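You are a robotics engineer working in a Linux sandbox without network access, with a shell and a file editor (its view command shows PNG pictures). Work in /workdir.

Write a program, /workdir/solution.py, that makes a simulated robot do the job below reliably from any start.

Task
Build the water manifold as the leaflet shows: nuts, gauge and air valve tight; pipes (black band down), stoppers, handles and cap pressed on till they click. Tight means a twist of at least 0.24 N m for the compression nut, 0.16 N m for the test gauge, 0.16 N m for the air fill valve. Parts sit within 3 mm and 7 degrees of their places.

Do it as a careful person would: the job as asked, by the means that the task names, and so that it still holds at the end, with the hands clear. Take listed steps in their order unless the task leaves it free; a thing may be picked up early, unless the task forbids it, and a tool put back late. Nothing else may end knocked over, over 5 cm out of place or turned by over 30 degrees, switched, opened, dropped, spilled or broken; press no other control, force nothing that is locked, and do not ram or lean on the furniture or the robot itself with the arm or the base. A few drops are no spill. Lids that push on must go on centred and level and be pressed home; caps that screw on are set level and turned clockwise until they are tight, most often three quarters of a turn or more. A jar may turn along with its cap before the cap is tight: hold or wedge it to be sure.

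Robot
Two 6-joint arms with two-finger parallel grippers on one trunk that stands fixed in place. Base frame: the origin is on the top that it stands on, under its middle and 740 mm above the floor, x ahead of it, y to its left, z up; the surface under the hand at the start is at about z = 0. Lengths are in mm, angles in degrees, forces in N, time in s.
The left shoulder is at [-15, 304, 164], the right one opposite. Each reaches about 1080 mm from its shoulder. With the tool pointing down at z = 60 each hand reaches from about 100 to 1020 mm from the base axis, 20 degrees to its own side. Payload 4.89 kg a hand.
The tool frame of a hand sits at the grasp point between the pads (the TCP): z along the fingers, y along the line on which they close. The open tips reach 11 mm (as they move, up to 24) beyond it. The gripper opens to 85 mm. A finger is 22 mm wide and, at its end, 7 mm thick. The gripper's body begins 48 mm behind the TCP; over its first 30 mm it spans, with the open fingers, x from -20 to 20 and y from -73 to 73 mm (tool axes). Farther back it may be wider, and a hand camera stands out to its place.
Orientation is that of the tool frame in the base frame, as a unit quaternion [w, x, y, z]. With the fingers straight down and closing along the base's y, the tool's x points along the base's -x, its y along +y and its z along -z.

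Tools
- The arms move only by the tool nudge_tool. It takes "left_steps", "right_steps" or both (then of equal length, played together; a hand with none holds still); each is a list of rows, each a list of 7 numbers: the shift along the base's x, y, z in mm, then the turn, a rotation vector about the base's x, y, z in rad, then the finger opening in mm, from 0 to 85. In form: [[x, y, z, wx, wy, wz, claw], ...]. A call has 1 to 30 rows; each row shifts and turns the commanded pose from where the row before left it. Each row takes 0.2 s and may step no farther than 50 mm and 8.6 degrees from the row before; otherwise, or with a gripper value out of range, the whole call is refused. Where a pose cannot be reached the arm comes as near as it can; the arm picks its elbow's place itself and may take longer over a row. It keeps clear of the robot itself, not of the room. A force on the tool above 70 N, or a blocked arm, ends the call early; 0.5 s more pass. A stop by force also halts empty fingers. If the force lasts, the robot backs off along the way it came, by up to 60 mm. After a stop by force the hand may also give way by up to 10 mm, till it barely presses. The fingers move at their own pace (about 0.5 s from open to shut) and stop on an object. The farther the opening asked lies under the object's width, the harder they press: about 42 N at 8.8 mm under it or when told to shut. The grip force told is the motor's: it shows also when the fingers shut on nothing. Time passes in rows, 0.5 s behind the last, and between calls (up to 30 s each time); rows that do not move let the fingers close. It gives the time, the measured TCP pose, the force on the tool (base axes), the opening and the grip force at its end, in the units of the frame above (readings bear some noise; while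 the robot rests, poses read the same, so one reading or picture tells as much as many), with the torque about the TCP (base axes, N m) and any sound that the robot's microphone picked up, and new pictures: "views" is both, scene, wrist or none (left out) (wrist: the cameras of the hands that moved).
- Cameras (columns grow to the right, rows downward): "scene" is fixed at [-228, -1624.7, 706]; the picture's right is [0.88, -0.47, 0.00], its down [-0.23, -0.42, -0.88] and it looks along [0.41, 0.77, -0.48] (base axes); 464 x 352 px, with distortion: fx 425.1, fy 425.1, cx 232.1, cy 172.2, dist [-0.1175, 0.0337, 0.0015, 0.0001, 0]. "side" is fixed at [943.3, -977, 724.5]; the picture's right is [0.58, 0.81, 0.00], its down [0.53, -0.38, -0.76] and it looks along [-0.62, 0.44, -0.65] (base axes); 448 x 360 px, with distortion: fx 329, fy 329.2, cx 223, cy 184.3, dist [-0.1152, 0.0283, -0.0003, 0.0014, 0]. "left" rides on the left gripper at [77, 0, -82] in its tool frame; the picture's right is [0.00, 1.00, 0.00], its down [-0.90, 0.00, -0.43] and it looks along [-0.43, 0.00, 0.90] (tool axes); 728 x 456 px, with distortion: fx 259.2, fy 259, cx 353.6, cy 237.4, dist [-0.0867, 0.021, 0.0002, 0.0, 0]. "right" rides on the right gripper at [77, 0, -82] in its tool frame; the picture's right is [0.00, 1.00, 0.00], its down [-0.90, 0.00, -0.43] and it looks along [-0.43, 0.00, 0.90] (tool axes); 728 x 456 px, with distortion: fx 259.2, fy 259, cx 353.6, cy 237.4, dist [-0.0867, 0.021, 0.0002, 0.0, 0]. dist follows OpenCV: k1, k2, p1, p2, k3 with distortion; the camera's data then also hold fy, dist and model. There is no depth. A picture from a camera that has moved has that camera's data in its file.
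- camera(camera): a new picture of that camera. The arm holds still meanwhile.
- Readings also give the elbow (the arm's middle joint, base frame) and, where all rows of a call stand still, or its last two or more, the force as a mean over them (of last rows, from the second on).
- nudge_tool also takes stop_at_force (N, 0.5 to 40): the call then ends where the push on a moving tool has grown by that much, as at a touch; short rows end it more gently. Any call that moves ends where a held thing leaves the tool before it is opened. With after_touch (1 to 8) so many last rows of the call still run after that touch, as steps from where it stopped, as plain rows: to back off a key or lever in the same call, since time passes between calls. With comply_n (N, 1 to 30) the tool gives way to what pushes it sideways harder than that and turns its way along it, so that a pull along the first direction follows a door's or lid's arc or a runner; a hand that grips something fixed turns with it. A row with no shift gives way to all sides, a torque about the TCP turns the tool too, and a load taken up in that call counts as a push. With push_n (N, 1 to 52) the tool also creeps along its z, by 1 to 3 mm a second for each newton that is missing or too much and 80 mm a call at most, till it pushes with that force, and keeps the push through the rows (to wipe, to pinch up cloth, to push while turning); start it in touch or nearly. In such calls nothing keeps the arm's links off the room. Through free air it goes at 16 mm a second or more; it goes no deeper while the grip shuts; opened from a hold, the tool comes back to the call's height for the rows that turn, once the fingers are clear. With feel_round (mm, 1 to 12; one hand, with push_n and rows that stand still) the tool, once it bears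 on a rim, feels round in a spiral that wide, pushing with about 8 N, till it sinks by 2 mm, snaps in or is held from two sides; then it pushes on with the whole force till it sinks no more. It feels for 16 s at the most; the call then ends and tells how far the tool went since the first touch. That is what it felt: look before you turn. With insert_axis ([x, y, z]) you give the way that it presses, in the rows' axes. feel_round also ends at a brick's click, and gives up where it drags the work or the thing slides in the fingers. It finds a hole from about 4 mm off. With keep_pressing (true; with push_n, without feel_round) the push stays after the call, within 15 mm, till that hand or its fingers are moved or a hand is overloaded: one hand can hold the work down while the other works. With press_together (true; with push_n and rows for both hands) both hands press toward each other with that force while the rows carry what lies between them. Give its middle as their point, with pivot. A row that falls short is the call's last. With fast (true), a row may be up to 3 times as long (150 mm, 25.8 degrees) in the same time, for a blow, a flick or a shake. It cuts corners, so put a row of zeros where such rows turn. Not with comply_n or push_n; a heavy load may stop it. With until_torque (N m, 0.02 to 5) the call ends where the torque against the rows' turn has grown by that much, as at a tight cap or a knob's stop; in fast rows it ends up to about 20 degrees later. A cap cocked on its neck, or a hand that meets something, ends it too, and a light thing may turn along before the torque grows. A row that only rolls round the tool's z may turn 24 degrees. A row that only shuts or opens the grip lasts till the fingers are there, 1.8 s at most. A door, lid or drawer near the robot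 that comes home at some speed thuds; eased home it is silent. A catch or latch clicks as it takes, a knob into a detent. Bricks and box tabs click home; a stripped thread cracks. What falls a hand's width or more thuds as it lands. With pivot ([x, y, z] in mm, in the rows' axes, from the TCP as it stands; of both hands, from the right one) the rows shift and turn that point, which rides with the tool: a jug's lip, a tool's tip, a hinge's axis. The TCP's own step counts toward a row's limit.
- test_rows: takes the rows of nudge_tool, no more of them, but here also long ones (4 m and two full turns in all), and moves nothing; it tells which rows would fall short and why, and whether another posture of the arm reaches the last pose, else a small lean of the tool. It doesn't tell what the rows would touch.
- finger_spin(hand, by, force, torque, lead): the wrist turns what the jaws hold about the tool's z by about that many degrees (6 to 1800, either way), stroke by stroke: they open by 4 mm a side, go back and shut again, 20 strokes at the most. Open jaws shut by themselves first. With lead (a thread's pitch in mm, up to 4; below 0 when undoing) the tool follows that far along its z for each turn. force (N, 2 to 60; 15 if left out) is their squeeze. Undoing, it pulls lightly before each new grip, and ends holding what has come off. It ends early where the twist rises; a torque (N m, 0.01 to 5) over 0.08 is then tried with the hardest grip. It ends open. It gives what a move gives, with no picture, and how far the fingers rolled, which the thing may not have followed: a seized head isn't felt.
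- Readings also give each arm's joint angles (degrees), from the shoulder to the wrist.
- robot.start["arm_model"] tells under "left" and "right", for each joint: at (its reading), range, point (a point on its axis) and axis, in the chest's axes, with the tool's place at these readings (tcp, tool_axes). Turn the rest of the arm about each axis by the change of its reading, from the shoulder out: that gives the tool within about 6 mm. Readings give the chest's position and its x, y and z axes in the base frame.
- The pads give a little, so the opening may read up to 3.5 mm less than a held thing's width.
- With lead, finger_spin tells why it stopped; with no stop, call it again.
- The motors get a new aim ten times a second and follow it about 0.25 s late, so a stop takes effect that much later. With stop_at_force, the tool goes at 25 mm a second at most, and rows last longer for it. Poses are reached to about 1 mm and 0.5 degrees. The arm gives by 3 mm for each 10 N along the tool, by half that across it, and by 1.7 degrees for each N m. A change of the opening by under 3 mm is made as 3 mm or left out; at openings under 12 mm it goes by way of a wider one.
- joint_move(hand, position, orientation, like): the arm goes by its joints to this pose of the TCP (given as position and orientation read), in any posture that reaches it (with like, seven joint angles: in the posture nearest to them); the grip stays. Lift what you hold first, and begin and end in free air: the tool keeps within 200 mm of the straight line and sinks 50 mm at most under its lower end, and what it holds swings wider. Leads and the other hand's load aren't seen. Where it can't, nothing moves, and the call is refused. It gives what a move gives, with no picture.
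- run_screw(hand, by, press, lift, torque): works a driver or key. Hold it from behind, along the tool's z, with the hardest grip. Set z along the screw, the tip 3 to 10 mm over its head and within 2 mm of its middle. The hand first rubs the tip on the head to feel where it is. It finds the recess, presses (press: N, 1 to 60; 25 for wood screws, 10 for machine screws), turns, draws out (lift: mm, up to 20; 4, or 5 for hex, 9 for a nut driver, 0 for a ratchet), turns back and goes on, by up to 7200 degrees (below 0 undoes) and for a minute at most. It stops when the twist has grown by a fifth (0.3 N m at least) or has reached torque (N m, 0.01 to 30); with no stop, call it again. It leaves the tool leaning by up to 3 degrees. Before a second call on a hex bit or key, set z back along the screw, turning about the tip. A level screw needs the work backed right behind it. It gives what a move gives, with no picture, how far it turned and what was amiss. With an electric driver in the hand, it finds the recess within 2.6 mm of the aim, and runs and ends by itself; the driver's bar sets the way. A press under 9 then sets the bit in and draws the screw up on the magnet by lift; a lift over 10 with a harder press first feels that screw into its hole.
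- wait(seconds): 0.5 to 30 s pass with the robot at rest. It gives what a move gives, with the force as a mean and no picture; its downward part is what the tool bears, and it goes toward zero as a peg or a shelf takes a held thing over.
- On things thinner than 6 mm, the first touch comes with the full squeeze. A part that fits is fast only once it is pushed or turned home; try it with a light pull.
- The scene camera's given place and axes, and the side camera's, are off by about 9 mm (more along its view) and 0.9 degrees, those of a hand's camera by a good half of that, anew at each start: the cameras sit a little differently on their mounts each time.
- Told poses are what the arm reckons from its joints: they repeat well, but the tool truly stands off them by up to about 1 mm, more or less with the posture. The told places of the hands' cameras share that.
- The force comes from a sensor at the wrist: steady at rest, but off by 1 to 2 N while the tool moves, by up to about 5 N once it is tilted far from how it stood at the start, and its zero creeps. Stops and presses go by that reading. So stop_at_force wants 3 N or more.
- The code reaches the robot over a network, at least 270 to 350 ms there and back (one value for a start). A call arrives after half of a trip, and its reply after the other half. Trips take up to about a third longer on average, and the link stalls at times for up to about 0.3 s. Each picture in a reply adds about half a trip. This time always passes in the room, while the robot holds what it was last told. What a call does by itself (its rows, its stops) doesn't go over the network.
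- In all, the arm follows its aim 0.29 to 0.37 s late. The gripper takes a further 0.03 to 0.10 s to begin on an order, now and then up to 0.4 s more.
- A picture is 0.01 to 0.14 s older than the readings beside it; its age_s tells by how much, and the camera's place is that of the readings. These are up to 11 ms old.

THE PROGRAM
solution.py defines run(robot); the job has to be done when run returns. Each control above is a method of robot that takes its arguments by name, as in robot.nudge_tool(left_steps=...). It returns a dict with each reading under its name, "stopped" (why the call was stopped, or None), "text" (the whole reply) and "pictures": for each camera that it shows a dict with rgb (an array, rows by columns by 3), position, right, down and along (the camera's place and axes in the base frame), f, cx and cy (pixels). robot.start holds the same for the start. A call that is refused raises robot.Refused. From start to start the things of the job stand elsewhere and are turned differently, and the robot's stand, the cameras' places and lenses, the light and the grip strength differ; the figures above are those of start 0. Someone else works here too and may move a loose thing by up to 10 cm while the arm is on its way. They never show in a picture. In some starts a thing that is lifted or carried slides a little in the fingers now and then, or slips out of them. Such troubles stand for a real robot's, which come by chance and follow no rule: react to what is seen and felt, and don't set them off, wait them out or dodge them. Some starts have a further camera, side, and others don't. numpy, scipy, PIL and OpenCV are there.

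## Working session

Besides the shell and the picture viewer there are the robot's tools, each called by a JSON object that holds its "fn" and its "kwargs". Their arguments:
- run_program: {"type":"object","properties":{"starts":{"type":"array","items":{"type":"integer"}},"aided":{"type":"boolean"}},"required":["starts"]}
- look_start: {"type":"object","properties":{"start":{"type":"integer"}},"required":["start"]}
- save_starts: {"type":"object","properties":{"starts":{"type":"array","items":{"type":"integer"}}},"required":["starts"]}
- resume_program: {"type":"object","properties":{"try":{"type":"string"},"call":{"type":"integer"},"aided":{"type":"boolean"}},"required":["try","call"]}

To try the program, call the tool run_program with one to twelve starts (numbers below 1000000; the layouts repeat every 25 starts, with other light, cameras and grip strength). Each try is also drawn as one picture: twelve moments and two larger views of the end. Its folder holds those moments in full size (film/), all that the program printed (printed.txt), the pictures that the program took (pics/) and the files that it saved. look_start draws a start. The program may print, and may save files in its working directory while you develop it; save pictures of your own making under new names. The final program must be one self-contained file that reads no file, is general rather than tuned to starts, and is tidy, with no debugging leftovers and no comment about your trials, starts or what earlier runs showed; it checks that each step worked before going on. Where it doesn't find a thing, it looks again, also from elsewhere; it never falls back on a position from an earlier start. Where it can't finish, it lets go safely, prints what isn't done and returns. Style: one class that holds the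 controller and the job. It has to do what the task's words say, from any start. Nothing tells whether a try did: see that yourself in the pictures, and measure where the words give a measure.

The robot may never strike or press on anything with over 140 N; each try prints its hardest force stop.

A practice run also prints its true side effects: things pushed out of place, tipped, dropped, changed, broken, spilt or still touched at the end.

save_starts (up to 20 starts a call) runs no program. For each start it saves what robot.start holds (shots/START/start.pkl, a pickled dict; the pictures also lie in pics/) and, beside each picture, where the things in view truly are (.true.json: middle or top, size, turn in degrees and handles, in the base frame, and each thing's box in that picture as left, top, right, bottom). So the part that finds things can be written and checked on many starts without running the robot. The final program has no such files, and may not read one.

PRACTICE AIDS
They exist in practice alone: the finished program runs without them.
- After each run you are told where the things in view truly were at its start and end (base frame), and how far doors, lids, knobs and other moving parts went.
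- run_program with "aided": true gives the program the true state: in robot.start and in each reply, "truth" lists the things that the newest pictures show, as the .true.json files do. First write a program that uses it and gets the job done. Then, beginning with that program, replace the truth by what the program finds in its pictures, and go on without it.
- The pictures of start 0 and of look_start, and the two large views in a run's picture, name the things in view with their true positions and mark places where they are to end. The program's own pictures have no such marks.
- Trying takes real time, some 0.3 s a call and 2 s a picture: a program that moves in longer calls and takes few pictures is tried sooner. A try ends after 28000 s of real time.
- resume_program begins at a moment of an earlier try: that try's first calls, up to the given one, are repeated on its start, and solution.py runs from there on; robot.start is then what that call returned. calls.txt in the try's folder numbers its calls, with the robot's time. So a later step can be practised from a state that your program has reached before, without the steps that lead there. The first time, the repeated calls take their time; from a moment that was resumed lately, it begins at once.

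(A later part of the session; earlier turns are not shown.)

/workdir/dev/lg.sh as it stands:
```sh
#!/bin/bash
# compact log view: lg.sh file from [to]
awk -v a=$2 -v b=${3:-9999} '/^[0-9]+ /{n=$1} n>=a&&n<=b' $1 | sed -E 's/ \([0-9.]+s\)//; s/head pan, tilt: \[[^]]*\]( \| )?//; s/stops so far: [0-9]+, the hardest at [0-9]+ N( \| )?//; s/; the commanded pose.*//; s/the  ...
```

```bash
cd /workdir; W=150 dev/lg.sh runs/009_start51/log.txt 90 | grep -vE "^   (err|turned)" | awk 'NR<16 || NR>66'; echo; grep -c turned runs/009_start51/log.txt;  W=150 dev/lg.sh runs/009_start101/log.txt 42 | grep -vE "^   (err)"; grep -c turned runs/009_start101/log.txt
```

```text
90 grip 154.1 [300.4,14,91.3] F [0.6,0.1,0.4] T [-0.03,0.04,0.03] g 34 72.1 
91 turn 156.4 [300.5,6.2,91.1] F [0.4,-1.3,1.4] T [-0.1,-0.15,0.08] g 34 72.4 
93 back 160.7 [300.6,13.7,91.9] F [0.6,-0.5,-0.1] T [0.16,-0.01,-0.05] g 33.6 72.6 
94 turn 162.9 [300.5,6,91.8] F [2.4,-1.2,2.2] T [-0.09,-0.27,0.05] g 33.6 71.7 
95 back 166.6 [300.7,13.8,91.8] F [1.7,-0.3,-0.2] T [-0.07,0.02,-0.04] g 31.5 43.2 
96 turn 168.8 [300.8,6.1,91.4] F [2,-2,1.7] T [-0.09,-0.17,0.07] g 31.5 43 
97 back 173.1 [300.8,13.7,91.7] F [3.1,-2.9,-0.3] T [0.23,0,-0.05] g 31.5 43.1 
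98 turn 175.3 [301.1,5.8,91.6] F [2.5,-1.1,1.4] T [-0.01,-0.16,0.03] g 31.5 42.9 
99 back 179.6 [300.5,13.7,91.8] F [3.6,-2,-0.3] T [0.03,0.07,-0.03] g 31.5 43.5 
100 turn 181.8 [300.5,6.1,91.7] F [2.7,-0.9,1] T [-0.1,-0.15,0.09] g 31.5 43.3 
101 back 186 [300.4,13.6,91.9] F [0.3,-1,-0.5] T [0.19,0.01,-0.05] g 31.5 43.4 
102 turn 188.2 [300.6,5.9,91.7] F [2.6,-1,1.3] T [-0.16,-0.28,0.02] g 31.5 43.7 
103 back 192.6 [301,14,91.6] F [3.2,-2.2,-0.4] T [0.19,-0.02,0.03] g 31.5 43.6 
104 turn 194.8 [300.8,6,91.2] F [3.6,1,1.1] T [-0.07,-0.19,0.05] g 31.5 44.1 
106 back 199.6 [300.8,13.8,91.5] F [3.6,-1.2,0.1] T [-0.01,0.02,0.01] g 31.5 43.6 
162 more 359.4 [300.4,12.5,86.7] F [0.2,0.7,0.9] T [-0.13,0.02,0.32] g 33.6 73.3 
163 more 361 [300.3,12.1,86.7] F [-1.6,1.8,0.9] T [-0.04,0.01,0.16] g 33.2 73.9 
164 more 362.7 [300,11.4,86.5] F [-2.8,1.4,0.1] T [-0.08,0,0] g 33.2 74.2 
165 more 364.4 [300.2,11,86.5] F [-2.5,0.3,1.3] T [-0.14,0.07,0.05] g 32.8 74.4 
166 more 366 [300.7,10.9,86.6] F [-1.4,1.9,0.5] T [-0.03,-0.02,-0.22] g 32.3 73.6 
168 grip 367.9 [301.3,10.5,86.9] F [0.1,0.2,0.3] T [-0.06,-0.03,0.04] g 39.3 0.1 

30
42 back 91.1 [289.9,-122.3,109.2] F [-3.1,4.2,-0.1] T [0.01,-0.03,-0.05] g 49.9 16 
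43 turn 93.7 [290.1,-126.1,108.5] F [-2,-10.9,0.1] T [0.02,-0.06,0.04] g 49.9 16.7 
   turned 119.6
44 back 98.2 [289.9,-122.5,109.5] F [-3,0.6,0.2] T [0.05,0.02,-0.02] g 50.9 20.4 
45 turn 100.8 [289.7,-126.3,109] F [-3.1,-11.4,2] T [0,-0.11,0.04] g 50.9 21.3 
   turned 120.1
47 back 105.8 [290.2,-122.3,109.1] F [-1.9,4.4,-0.5] T [-0.08,0.09,-0.06] g 50.9 21.7 
48 turn 108.9 [290.1,-126.5,108.7] F [-1.3,-10,-0.3] T [-0.14,-0.16,0.04] g 50.9 21.1 
   turned 120.2
49 back 113.3 [289.7,-122.4,109.4] F [-3.2,0.5,-0.1] T [0.01,-0.05,-0.03] g 49.9 15.7 
50 turn 116 [290.1,-126.1,108.8] F [-0.7,0.9,-0.6] T [-0.14,0.1,-0.26] g 49.9 15.7 stopped in row 8: the torque grew by the amount asked
   turned 107.6
52 grip 117.9 [290.2,-126,108.8] F [0.8,-0.2,-0.7] T [0.04,0.13,-0.02] g 60.5 0 
53  121.6 [290.6,-124.1,106] F [0.1,0.4,-0.1] T [-0.06,0,-0.02] g 60.5 0 
54 grip 123.7 [289.3,-123.3,106.1] F [-2.8,0.9,0.9] T [-0.1,0.02,-0.03] g 50.4 55.3 
55 more 125.3 [289.4,-123.3,106.1] F [-2.7,0.3,0.6] T [-0.03,-0.02,0.26] g 50.4 56 
56 more 126.9 [289.4,-123.3,106] F [-2.6,0.1,-0.1] T [-0.03,-0.01,0.29] g 50.4 56.3 
57 more 128.5 [289.5,-123.4,106] F [-2.8,0,0.4] T [-0.01,-0.03,0.29] g 50.4 55.7 
58 more 130.1 [289.5,-123.4,106] F [-2.1,0.1,0.6] T [-0.02,0.06,0.29] g 50.4 55.5 
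59 more 131.7 [289.5,-123.4,106] F [-2.4,-0.2,0.4] T [0,0.02,0.47] g 50.4 55.6 
60 more 133.4 [289.5,-123.4,106] F [-2,-0.9,0.6] T [0.01,0.02,1.43] g 50.4 55.4 
61 more 135 [289.1,-123.1,106] F [-4.4,1.7,0.4] T [-0.22,-0.08,1.59] g 50.9 55.8 
62 more 136.6 [289.3,-122.8,106] F [-3,2.9,0] T [-0.03,0.03,1.64] g 50.9 55.8 
64 grip 138.5 [290.6,-124,106.1] F [0.3,0.7,-0.3] T [-0.11,0.04,0] g 60.5 0.1 
65  139.9 [290.4,-123.6,185.7] F [0.5,-0.3,-0.8] T [0.02,0.08,-0.03] g 60.5 0.1 
9
```

```bash
cd /workdir; W=170 dev/lg.sh runs/009_start76/log.txt 22 | grep -vE "^   (err|M)" | grep -E "locate|held|grip|feel|stopped|turn |more" | cut -c1-170; grep turned runs/009_start76/log.txt | tr '\n' ' '
```

```text
24  40.1 [338.4,283.9,27] F [-0.1,0.3,0.7] T [-0.03,-0.02,0.01] g 26.4 61 stopped in row 6: the force on the tool changed by as much as was asked
25 grip 41.4 [338.4,283.9,26.9] F [-0.4,-0.2,0] T [0.04,-0.07,0.01] g 36.4 0 
   locate valve [-1.19 -1.77 -0.58] 0.9
32 grip 50.1 [339.9,272.9,24.8] F [2.7,-3.6,0.9] T [0.4,0.23,0.12] g 26.8 60.2 
   held [ 4.4  0.  23. ]
39  59.7 [369.2,73.7,24.8] F [-0.8,1.3,0.7] T [-0.1,-0.08,0.12] g 26.8 60.9 stopped in row 1: the force on the tool changed by as much as was asked
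40 grip 61 [369.1,73.7,24.7] F [-1.1,1.5,0.7] T [-0.09,-0.07,0.13] g 38.4 0 
   locate valve [-0.44 -0.25  9.77] 0.51
48 grip 73 [368.5,60.1,27.4] F [0.2,-0.5,0.2] T [0.06,0.07,0.01] g 26.8 60.6 
   held [ 0.   0.  27.4]
54 feel 81.7 [291.2,139.7,86.5] F [-0.1,-0.7,0.2] T [0.14,0.03,-0.01] g 26.8 61 went: [-0.5,1.1,-5.6] | stopped in row 1: it sank and bears again,or is held from two side
56 grip 83.4 [291.2,139.7,86.5] F [0,-0.7,0.4] T [0.11,-0.01,0] g 35.6 0.2 
65 grip 96.2 [290.8,139.6,86.8] F [-3.3,1.4,1.4] T [0.23,0.08,0] g 26.8 59.5 
66 turn 98.7 [290.8,139.6,86.4] F [-2.3,1.6,0.4] T [0.11,0.01,0.02] g 26.8 59 
69 turn 106 [291.1,139.7,86.6] F [-2.3,0.7,0.4] T [0.16,-0.04,0.02] g 26.8 59.6 
71 turn 114.8 [291.1,139.6,86] F [0.6,-2.1,-4.4] T [0.25,0.03,-0.03] g 26.8 59.3 
73 turn 122.5 [291.2,139.7,88.9] F [-0.7,-0.2,2.1] T [0.14,0.04,-0.02] g 26.8 59.6 
75 turn 129.3 [291.3,139.4,86.6] F [-3.1,1.5,-0.1] T [0.03,-0.09,0.02] g 26.8 59.4 
77 turn 136.2 [291.4,139.7,86.9] F [-3.4,1.4,0.1] T [0.25,-0.08,0.02] g 26.8 60 
79 turn 143.4 [291.3,139.8,87.2] F [-0.6,-0.1,-0.4] T [0.07,0.04,0] g 26.8 59.6 
82 turn 150.7 [291.1,139.8,86.6] F [-3.1,1.7,-0.8] T [0.07,-0.06,0.03] g 26.8 60.1 
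84 turn 157.8 [291.4,139.7,86.5] F [0.2,-0.1,-0.7] T [0.09,0.07,-0.3] g 26.8 59.6 stopped in row 8: the torque grew by the amount asked
86 grip 159.5 [291.4,139.7,86.5] F [0.2,-1,-0.7] T [0.14,0.03,0] g 35.6 0.1 
88 grip 164.4 [291.4,138.9,83.6] F [-1.7,-0.1,-0.3] T [0.26,0.08,0] g 26.8 60.6 
89 more 165.9 [291.4,138.9,83.6] F [-3.9,1.9,0.2] T [0.09,-0.01,0.3] g 26.8 61 
90 more 167.4 [291.3,138.9,83.6] F [-3.7,1.9,0.7] T [0.09,0.02,0.31] g 26.8 60.6 
91 more 168.8 [291.3,139,83.6] F [-4.1,1.7,0.4] T [0.12,-0.01,0.32] g 26.8 60.7 
92 more 170.3 [291,138.4,83.6] F [-4.4,1.5,0.2] T [0.09,0.01,0.32] g 26.8 60.4 
93 more 171.8 [290.6,138.1,83.6] F [-3.6,1.5,0.4] T [0.11,0.12,0.24] g 26.8 60.9 
94 more 173.3 [290.7,138.3,83.6] F [-3.6,2,0.5] T [0.12,0.05,0.18] g 26.4 60.4 
95 more 174.8 [290.7,138.3,83.6] F [-5.8,-0.7,0.2] T [0.08,0.03,0.09] g 26.4 60.6 
96 more 176.2 [290.3,138.2,83.5] F [-4.3,1.9,1] T [0.09,0.01,0.05] g 26 60.4 
98 grip 178.3 [290.3,138.2,83.5] F [-0.3,-0.5,-0.1] T [0.08,-0.03,0] g 35.6 0.1 
   turned 119.9    turned 120.2    turned 120.2    turned 120.0    turned 120.3    turned 120.3    turned 120.1    turned 120.1    turned 116.0 
```

```bash
cd /workdir; cat dev/dims.py | head -30; grep -l -i crack runs/00[89]*/log.txt; W=150 dev/lg.sh runs/009_start51/log.txt 150 162 | grep -vE "^   (err)"; python3 - <<'E'
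import pickle,sys,cv2,numpy as np
S=pickle.load(open('/workdir/runs/009_start51/shots.pkl','rb')); S2=pickle.load(open('/workdir/runs/006_start1/shots.pkl','rb'))
ims=[S[4][1]['rgb'],S[5][1]['rgb'],S[1][1]['rgb'],S2[0][1]['rgb']]
cv2.imwrite('/workdir/tmp/a.png',np.vstack([np.hstack(ims[:2]),np.hstack(ims[2:])])[...,::-1])
E
```

```text
from vis import *
def refine(cams,build,par,place,x,sig,widths=(4,3,2,1.5,1.5,1.2),step=2,psig=1.5,fixed=(),mask=None):
    keys=[k for k in par if k not in fixed]; p=np.array([par[k] for k in keys],float); n=len(x)
    z=np.r_[x,p]; z0=z.copy(); sig=np.r_[sig,np.full(len(p),psig)]
    def solids(z): return build(NS(**{**par,**dict(zip(keys,z[n:]))}))
    for w in widths:
        S=solids(z); m=shape(S); V=np.vstack(S); off=np.cumsum([0]+[len(s) for s in S])
        ia=np.array([off[o]+np.argmin(np.linalg.norm(S[o]-a,axis=1)) for a,o in zip(m.a,m.owner)]); ib=np.array([off[o]+np.argmin(np.linalg.norm(S[o]-a,axis=1)) for a,o in zip(m.b,m.owner)])
        obs=[]
        for k,c in enumerate(cams):
            M=place(z[:n],k); eye=ap(np.linalg.inv(M),c.t)
            f1=np.sum(m.n1*(eye-m.a),1)>0; f2=np.sum(m.n2*(eye-m.a),1)>0
            kk=np.flatnonzero((f1^f2)|(m.sharp&f1)); L=np.linalg.norm(m.b[kk]-m.a[kk],axis=1); cum=np.cumsum(L)
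            s=np.arange(step/2,cum[-1],step); i=np.searchsorted(cum,s); e=kk[i]; T=(m.b[e]-m.a[e])/L[i,None]; u=(cum[i]-s)/L[i]
            P=m.b[e]-T*(cum[i]-s)[:,None]; X=ap(M,P); uv=c.proj(X)
            t=c.proj(ap(M,P+0.1*T))-uv; t/=np.linalg.norm(t,axis=1,keepdims=True)+1e-9; nn=t[:,::-1]*[1,-1]
            ok=~hidden(m,P,eye)&(uv[:,0]>8)&(uv[:,0]<720)&(uv[:,1]>8)&(uv[:,1]<(mask or 275))&((X-c.t)@c.R[:,2]>20)
            if hasattr(c,'block'): ok&=~c.block(X,uv)
            if not ok.any(): continue
            d,wt=edges(c,uv[ok],nn[ok],w); obs.append((k,ia[e][ok],ib[e][ok],u[ok,None],nn[ok],uv[ok]+nn[ok]*d[:,None],wt))
        def res(z):
            V=np.vstack(solids(z)); return np.concatenate([np.sum((cams[k].proj(ap(M,V[a]*u+V[b]*(1-u)))-q)*nn,1) for k,a,b,u,nn,q,_ in obs for M in [place(z[:n],k)]])
        wt=np.concatenate([o[-1] for o in obs]); r=res(z); J=np.array([(res(z+e)-r)/1e-2 for e in np.eye(len(z))*1e-2]).T; dx=np.zeros(len(z))
        for _ in range(6):
            W=wt/(1+((r+J@dx)/(0.3*w))**2); dx=-np.linalg.solve(J.T@(J*W[:,None])+np.diag(1/sig**2),J.T@(W*r)+(z-z0)/sig**2)
        z+=dx
    r=res(z); print({k:round(float(v),2) for k,v in zip(keys,z[n:])},'q',round(float(np.mean(wt*(abs(r)<0.7))),2))
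    return z[:n],shape(solids(z))
150 turn 335.3 [299,6.7,91.6] F [-0.5,-0.1,3] T [-0.09,-0.25,0.12] g 31.3 43.4 
   turned 39.9
151 back 339.6 [298.6,12.8,91.7] F [-0.1,-3.3,0.7] T [-0.08,0.09,0.03] g 31.3 43.6 
152 turn 341.8 [298.6,6.9,91.7] F [2.1,3,1.2] T [-0.1,-0.06,0.07] g 31.3 43.1 
   turned 40.1
153 back 346.1 [299.4,13.3,92.1] F [3.2,-2.1,-0.1] T [-0.09,0.04,0.02] g 31.5 43.5 
154 turn 347.9 [299.5,9.7,92.1] F [-1.5,0.3,1.7] T [-0.09,-0.05,-0.5] g 31.3 43.3 stopped in row 5: the torque grew by the amount asked
   turned 20.6
156 grip 349.8 [299.8,10,92.1] F [0.2,-0.1,0.6] T [-0.02,-0.05,0] g 38.9 0 
157  351.5 [300.7,13.9,86.8] F [0.2,0,-0.2] T [-0.04,0.03,0.02] g 38.9 0.1 
158 grip 352.9 [300.9,13.9,86.8] F [1.2,0.2,-0.3] T [-0.13,0.04,0.06] g 34 73.7 
159 more 354.5 [300.7,13.6,86.8] F [-0.2,-0.1,0.5] T [-0.04,0.03,0.53] g 34 73.5 
160 more 356.2 [300.5,13.1,86.9] F [-0.5,-0.1,0.6] T [-0.07,-0.05,0.47] g 34 73 
161 more 357.8 [300.4,12.7,86.9] F [-2.7,3,1.4] T [-0.08,0,0.38] g 33.6 73.4 
162 more 359.4 [300.4,12.5,86.7] F [0.2,0.7,0.9] T [-0.13,0.02,0.32] g 33.6 73.3 
```

View /workdir/tmp/a.png

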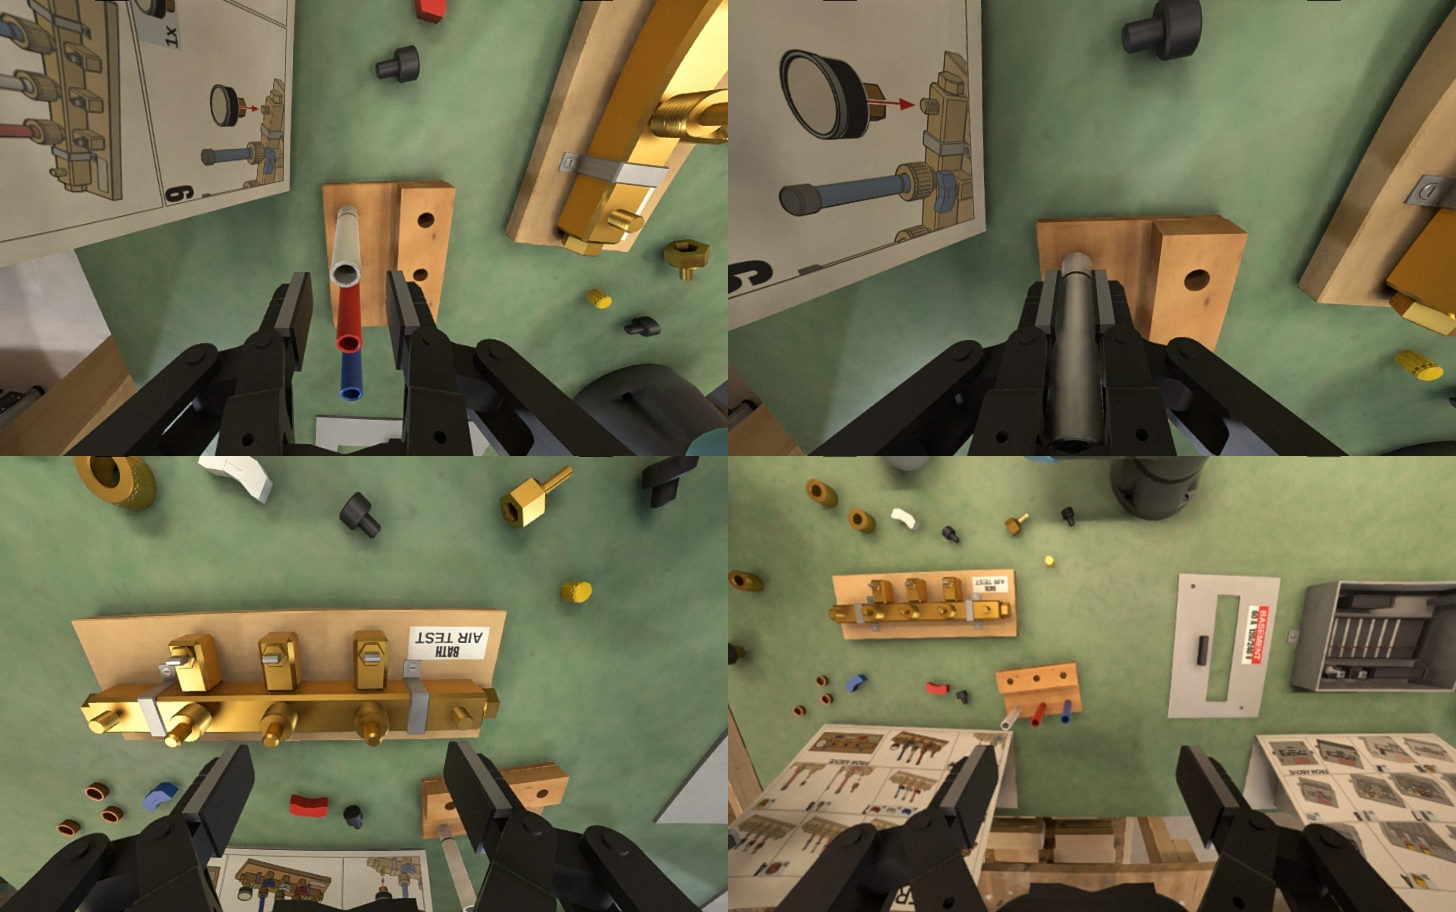

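```bash
cd /workdir; ls; ls dev runs tmp | head -150; wc -l dev/*.py; cat solution.py
```

```text
dev
pics
runs
sheet.py
shots
solution.py
start0
tmp
tools_sheet.py
dev:
__pycache__
ba.py
dims.py
exp.py
geo.py
kin.py
lg.sh
m1.py
m2.py
m3.py
m4.py
m5.py
m6.py
parts.py
rob.py
sheet.py
vis.py

runs:
003_start1
004_start1
005_start1
006_start0
006_start1
006_start12
006_start18
006_start5
006_start9
007_start1
007_start101
007_start126
007_start26
007_start51
007_start76
008_start1
008_start101
008_start126
008_start151
008_start176
008_start26
008_start51
008_start76
009_start1
009_start101
009_start26
009_start51
009_start76

tmp:
a.png
b.png
c.png
cal1.pkl
cal101.pkl
cal126.pkl
cal176.pkl
cal26.pkl
cal51.pkl
cal76.pkl
corr3.npy
corr3l.npy
layout.py
m3.pkl
sheet_right_0.png
sheet_right_18.png
sheet_right_9.png
sheet_scene_0.png
sheet_scene_18.png
sheet_scene_9.png
truth0.pkl
truth1.pkl
truth10.pkl
truth11.pkl
truth12.pkl
truth13.pkl
truth14.pkl
truth15.pkl
truth16.pkl
truth17.pkl
truth18.pkl
truth19.pkl
truth2.pkl
truth20.pkl
truth21.pkl
truth22.pkl
truth23.pkl
truth24.pkl
truth3.pkl
truth4.pkl
truth5.pkl
truth6.pkl
truth7.pkl
truth8.pkl
truth9.pkl
   42 dev/ba.py
   28 dev/dims.py
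  134 dev/exp.py
   27 dev/geo.py
   42 dev/kin.py
   36 dev/m1.py
   15 dev/m2.py
   19 dev/m3.py
   19 dev/m4.py
   30 dev/m5.py
   33 dev/m6.py
   17 dev/parts.py
   39 dev/rob.py
   16 dev/sheet.py
   73 dev/vis.py
  570 total
import sys; sys.path.insert(0,'/workdir/dev')
from exp import *
def run(robot):
    n=int(os.getcwd().split('start')[-1]); sys.stdout=open('log.txt','w',buffering=1); k=n//25
    b=Z(robot,'left'); b.start=n; b.go([420,560,330],down(0)); b.h='right'; b.go([400,-144,290],down(0))
    if k==0:
        out=[]
        def probe(tag,A,T):
            if not b.ok(A): print(tag,'no ik'); return
            a=b.arm(); q0=kin.ik(a,b.T()); q1=kin.ik(a,A); P=[kin.fk(a,q0+(q1-q0)*t) for t in np.linspace(0,1,9)]+[T]
            rows=[[*map(float,B[:3,3]-A[:3,3]),*map(float,Rot.from_matrix(B[:3,:3]@A[:3,:3].T).as_rotvec()),45] for A,B in zip(P,P[1:])]
            t=robot.test_rows(**{b.h+'_steps':rows})['text']; m=re.findall(r'row (\d+): ([^;]*); short by ([\d.]+)',t); print(tag,m[:1]); out.append((tag,b.h,A,T,m,{k:v for k,v in b.r.items() if k!='pictures'})); pickle.dump(out,open('probe.pkl','wb'))
        for z in (30,100,200,300):
            for yaw in (0,90,150):
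                probe(('mast',z,yaw),pose([300,0,z],0,down(yaw)),pose([0,0,z],0,down(yaw)))
            probe(('mastside',z),pose([30,-180,z],0,down(90)),pose([30,0,z],0,down(90)))
        for z in (20,70,170):
            for lean in (30,45,60):
                for y in (0,80,160): probe(('lean',z,lean,y),tool([480,y,z],180,lean,-1,[0,0,0]),tool([100,y,z],180,lean,-1,[0,0,0]))
        for lean in (30,40,50,60):
            for daz in (-45,-20,0,20,45):
                for side in (1,-1):
                    u=np.array([np.cos(.5),np.sin(.5),0]); probe(('own',lean,daz,side),tool([60,-420,8]+u*260,28+daz,lean,side,[0,0,18]),tool([60,-420,8]+u*70,28+daz,lean,side,[0,0,18]))
        b.travel(pose([350,-750,330],0,down(-30))); b.h='left'; b.travel(pose([380,150,330],0,down(-30)))
        for lean in (0,20,40):
            for side in (1,-1):
                probe(('other',lean,side),tool([200,-120,8],100,lean,side,[0,0,18]),tool([100,-350,8],100,lean,side,[0,0,18]))
                probe(('other2',lean,side),tool([330,-300,8],60,lean,side,[0,0,18]),tool([130,-400,8],60,lean,side,[0,0,18]))
        b.go([380,150,250],down(0))
        for d in [[0,0,-20]]*3+[[1,0,0]]*3+[[0,1,0]]*3+[[-1,0,0],[0,-1,0]]*2+[[.3,0,0]]*3+[[0,0,3],[0,0,-3]]*3+[[30,0,0],[-30,0,0]]*2: b.by(d,tag=str(d))
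        return
    if k!=3: b.calib()
    if k==1:
        b.pipe('white',0); P=lying(453.5,62.5,17-90,10.1,13.5)
        if P[0,2]>0: P=lying(453.5,62.5,17+90,10.1,13.5)
        G=lambda P:tool(ap(P,np.array([0,0,20.5])),np.degrees(np.arctan2(P[1,2],P[0,2])),45,1,[-3,0,16])
        H=b.take('stopper',P,G,34); b.by([0,0,200]); T=b.bring(H,b.facing(H,b.at(0,12.5,158),-60),z=260); b.tell('stopper')
        b.feel(45,insert_axis=[0,0,-1]); b.shot(); b.tell('stopper')
        b.grip(34); b.by(-T[:3,2]*30+[0,0,40]); b.shot(); b.tell('stopper'); b.travel(pose(b.at(0,12.5,260),0,down(0))); b.push(b.at(0,12.5,176),0); b.shot(); b.tell('stopper')
    if k==2:
        b.pipe('white',0); b.pipe('red',-65); b.pipe('blue',65); b.drop('ring',(420,-244),0); b.drop('nut',(130,-91),0)
        b.strokes(b.at(0,12.5,79),20,40,45,1,[-2,0,17],40,39,26,'nut',pitch=1.8,rate=7)
    if k==3:
        b.travel(pose([400,-500,300],0,down(0))); b.h='left'; b.travel(pose([400,200,300],0,down(0))); b.calib()
        P=lying(145.3,183.6,-142.8,11.7,14); az=lambda P:np.degrees(np.arctan2(P[1,2],P[0,2]))
        G=lambda P:tool(ap(P,np.array([0,0,9.])),az(P),0,1 if b.ok(tool(P[:3,3],az(P),0,1,[0,0,15])) else -1,[0,0,15])
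        H=b.take('valve',P,G,40); Q=lying(340,260,90,11.7,14)
        if Q[0,2]<0: Q=lying(340,260,-90,11.7,14)
        Q=pose([340,280,0],-70)@pose([-340,-260,0])@Q
        b.bring(H,Q,z=200); b.by([0,0,-8],step=1.5,stop_at_force=3); b.grip(36); b.by([0,0,60])
        H=b.take('valve',Q,lambda P:tool(ap(P,np.array([0,0,10.])),az(P),45,1,[-2,0,16]),40,z=100); b.by([0,0,120])
        b.bring(H,b.facing(H,[370,60,0],90),up=5,z=170); b.by([0,0,-9],step=1.5,stop_at_force=3); P=b.T()@H; b.grip(38); b.by([0,0,60]); b.shot()
        P=pose([*P[:2,3],0],np.degrees(np.arctan2(P[1,0],P[0,0])))
        def G(P): a=np.degrees(np.arctan2(P[1,0],P[0,0]))+90; return pose(P[:3,3]+[0,0,28],0,down((a+30)%60-30))
        H=b.take('valve',P,G,40,z=100); b.bring(H,b.facing(H,b.at(-130,12.5,63),180),z=170); b.feel(8); b.shot(); z=b.pos()[2]; b.grip(36); b.shot(); b.by([0,0,60]); b.shot()
        b.strokes(b.at(-130,12.5,z-20),60,120,0,1,[0,0,20],14,36,20,'valve',tq=0.22,pitch=1,rate=15); b.by([0,0,80]); b.shot()
        H=b.take('cap',pose([205,240.3,0]),lambda P:pose(P[:3,3]+[0,0,28],0,down(0)),30); b.bring(H,b.facing(H,b.at(-130,12.5,101),180),z=170); b.feel(45); b.shot(); b.grip(28); b.by([0,0,50]); b.shot()
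        b.view(b.at(-130,12.5,80),0,-15,130)
    if k==4:
        H=b.take('gauge',pose([358,-413.5,0]),lambda P:pose(P[:3,3]+[0,0,48],0,down(0)),75,look=80)
        b.bring(H,b.facing(H,b.at(135,12.5,62),180),z=200); b.feel(8); b.shot(); z=b.pos()[2]; b.grip(62); b.by([0,0,60])
        b.strokes(b.at(135,12.5,z-16),60,120,0,1,[0,0,16],12,60,47,'gauge',tq=0.22,pitch=1,rate=15); b.by([0,0,80]); b.shot()
```

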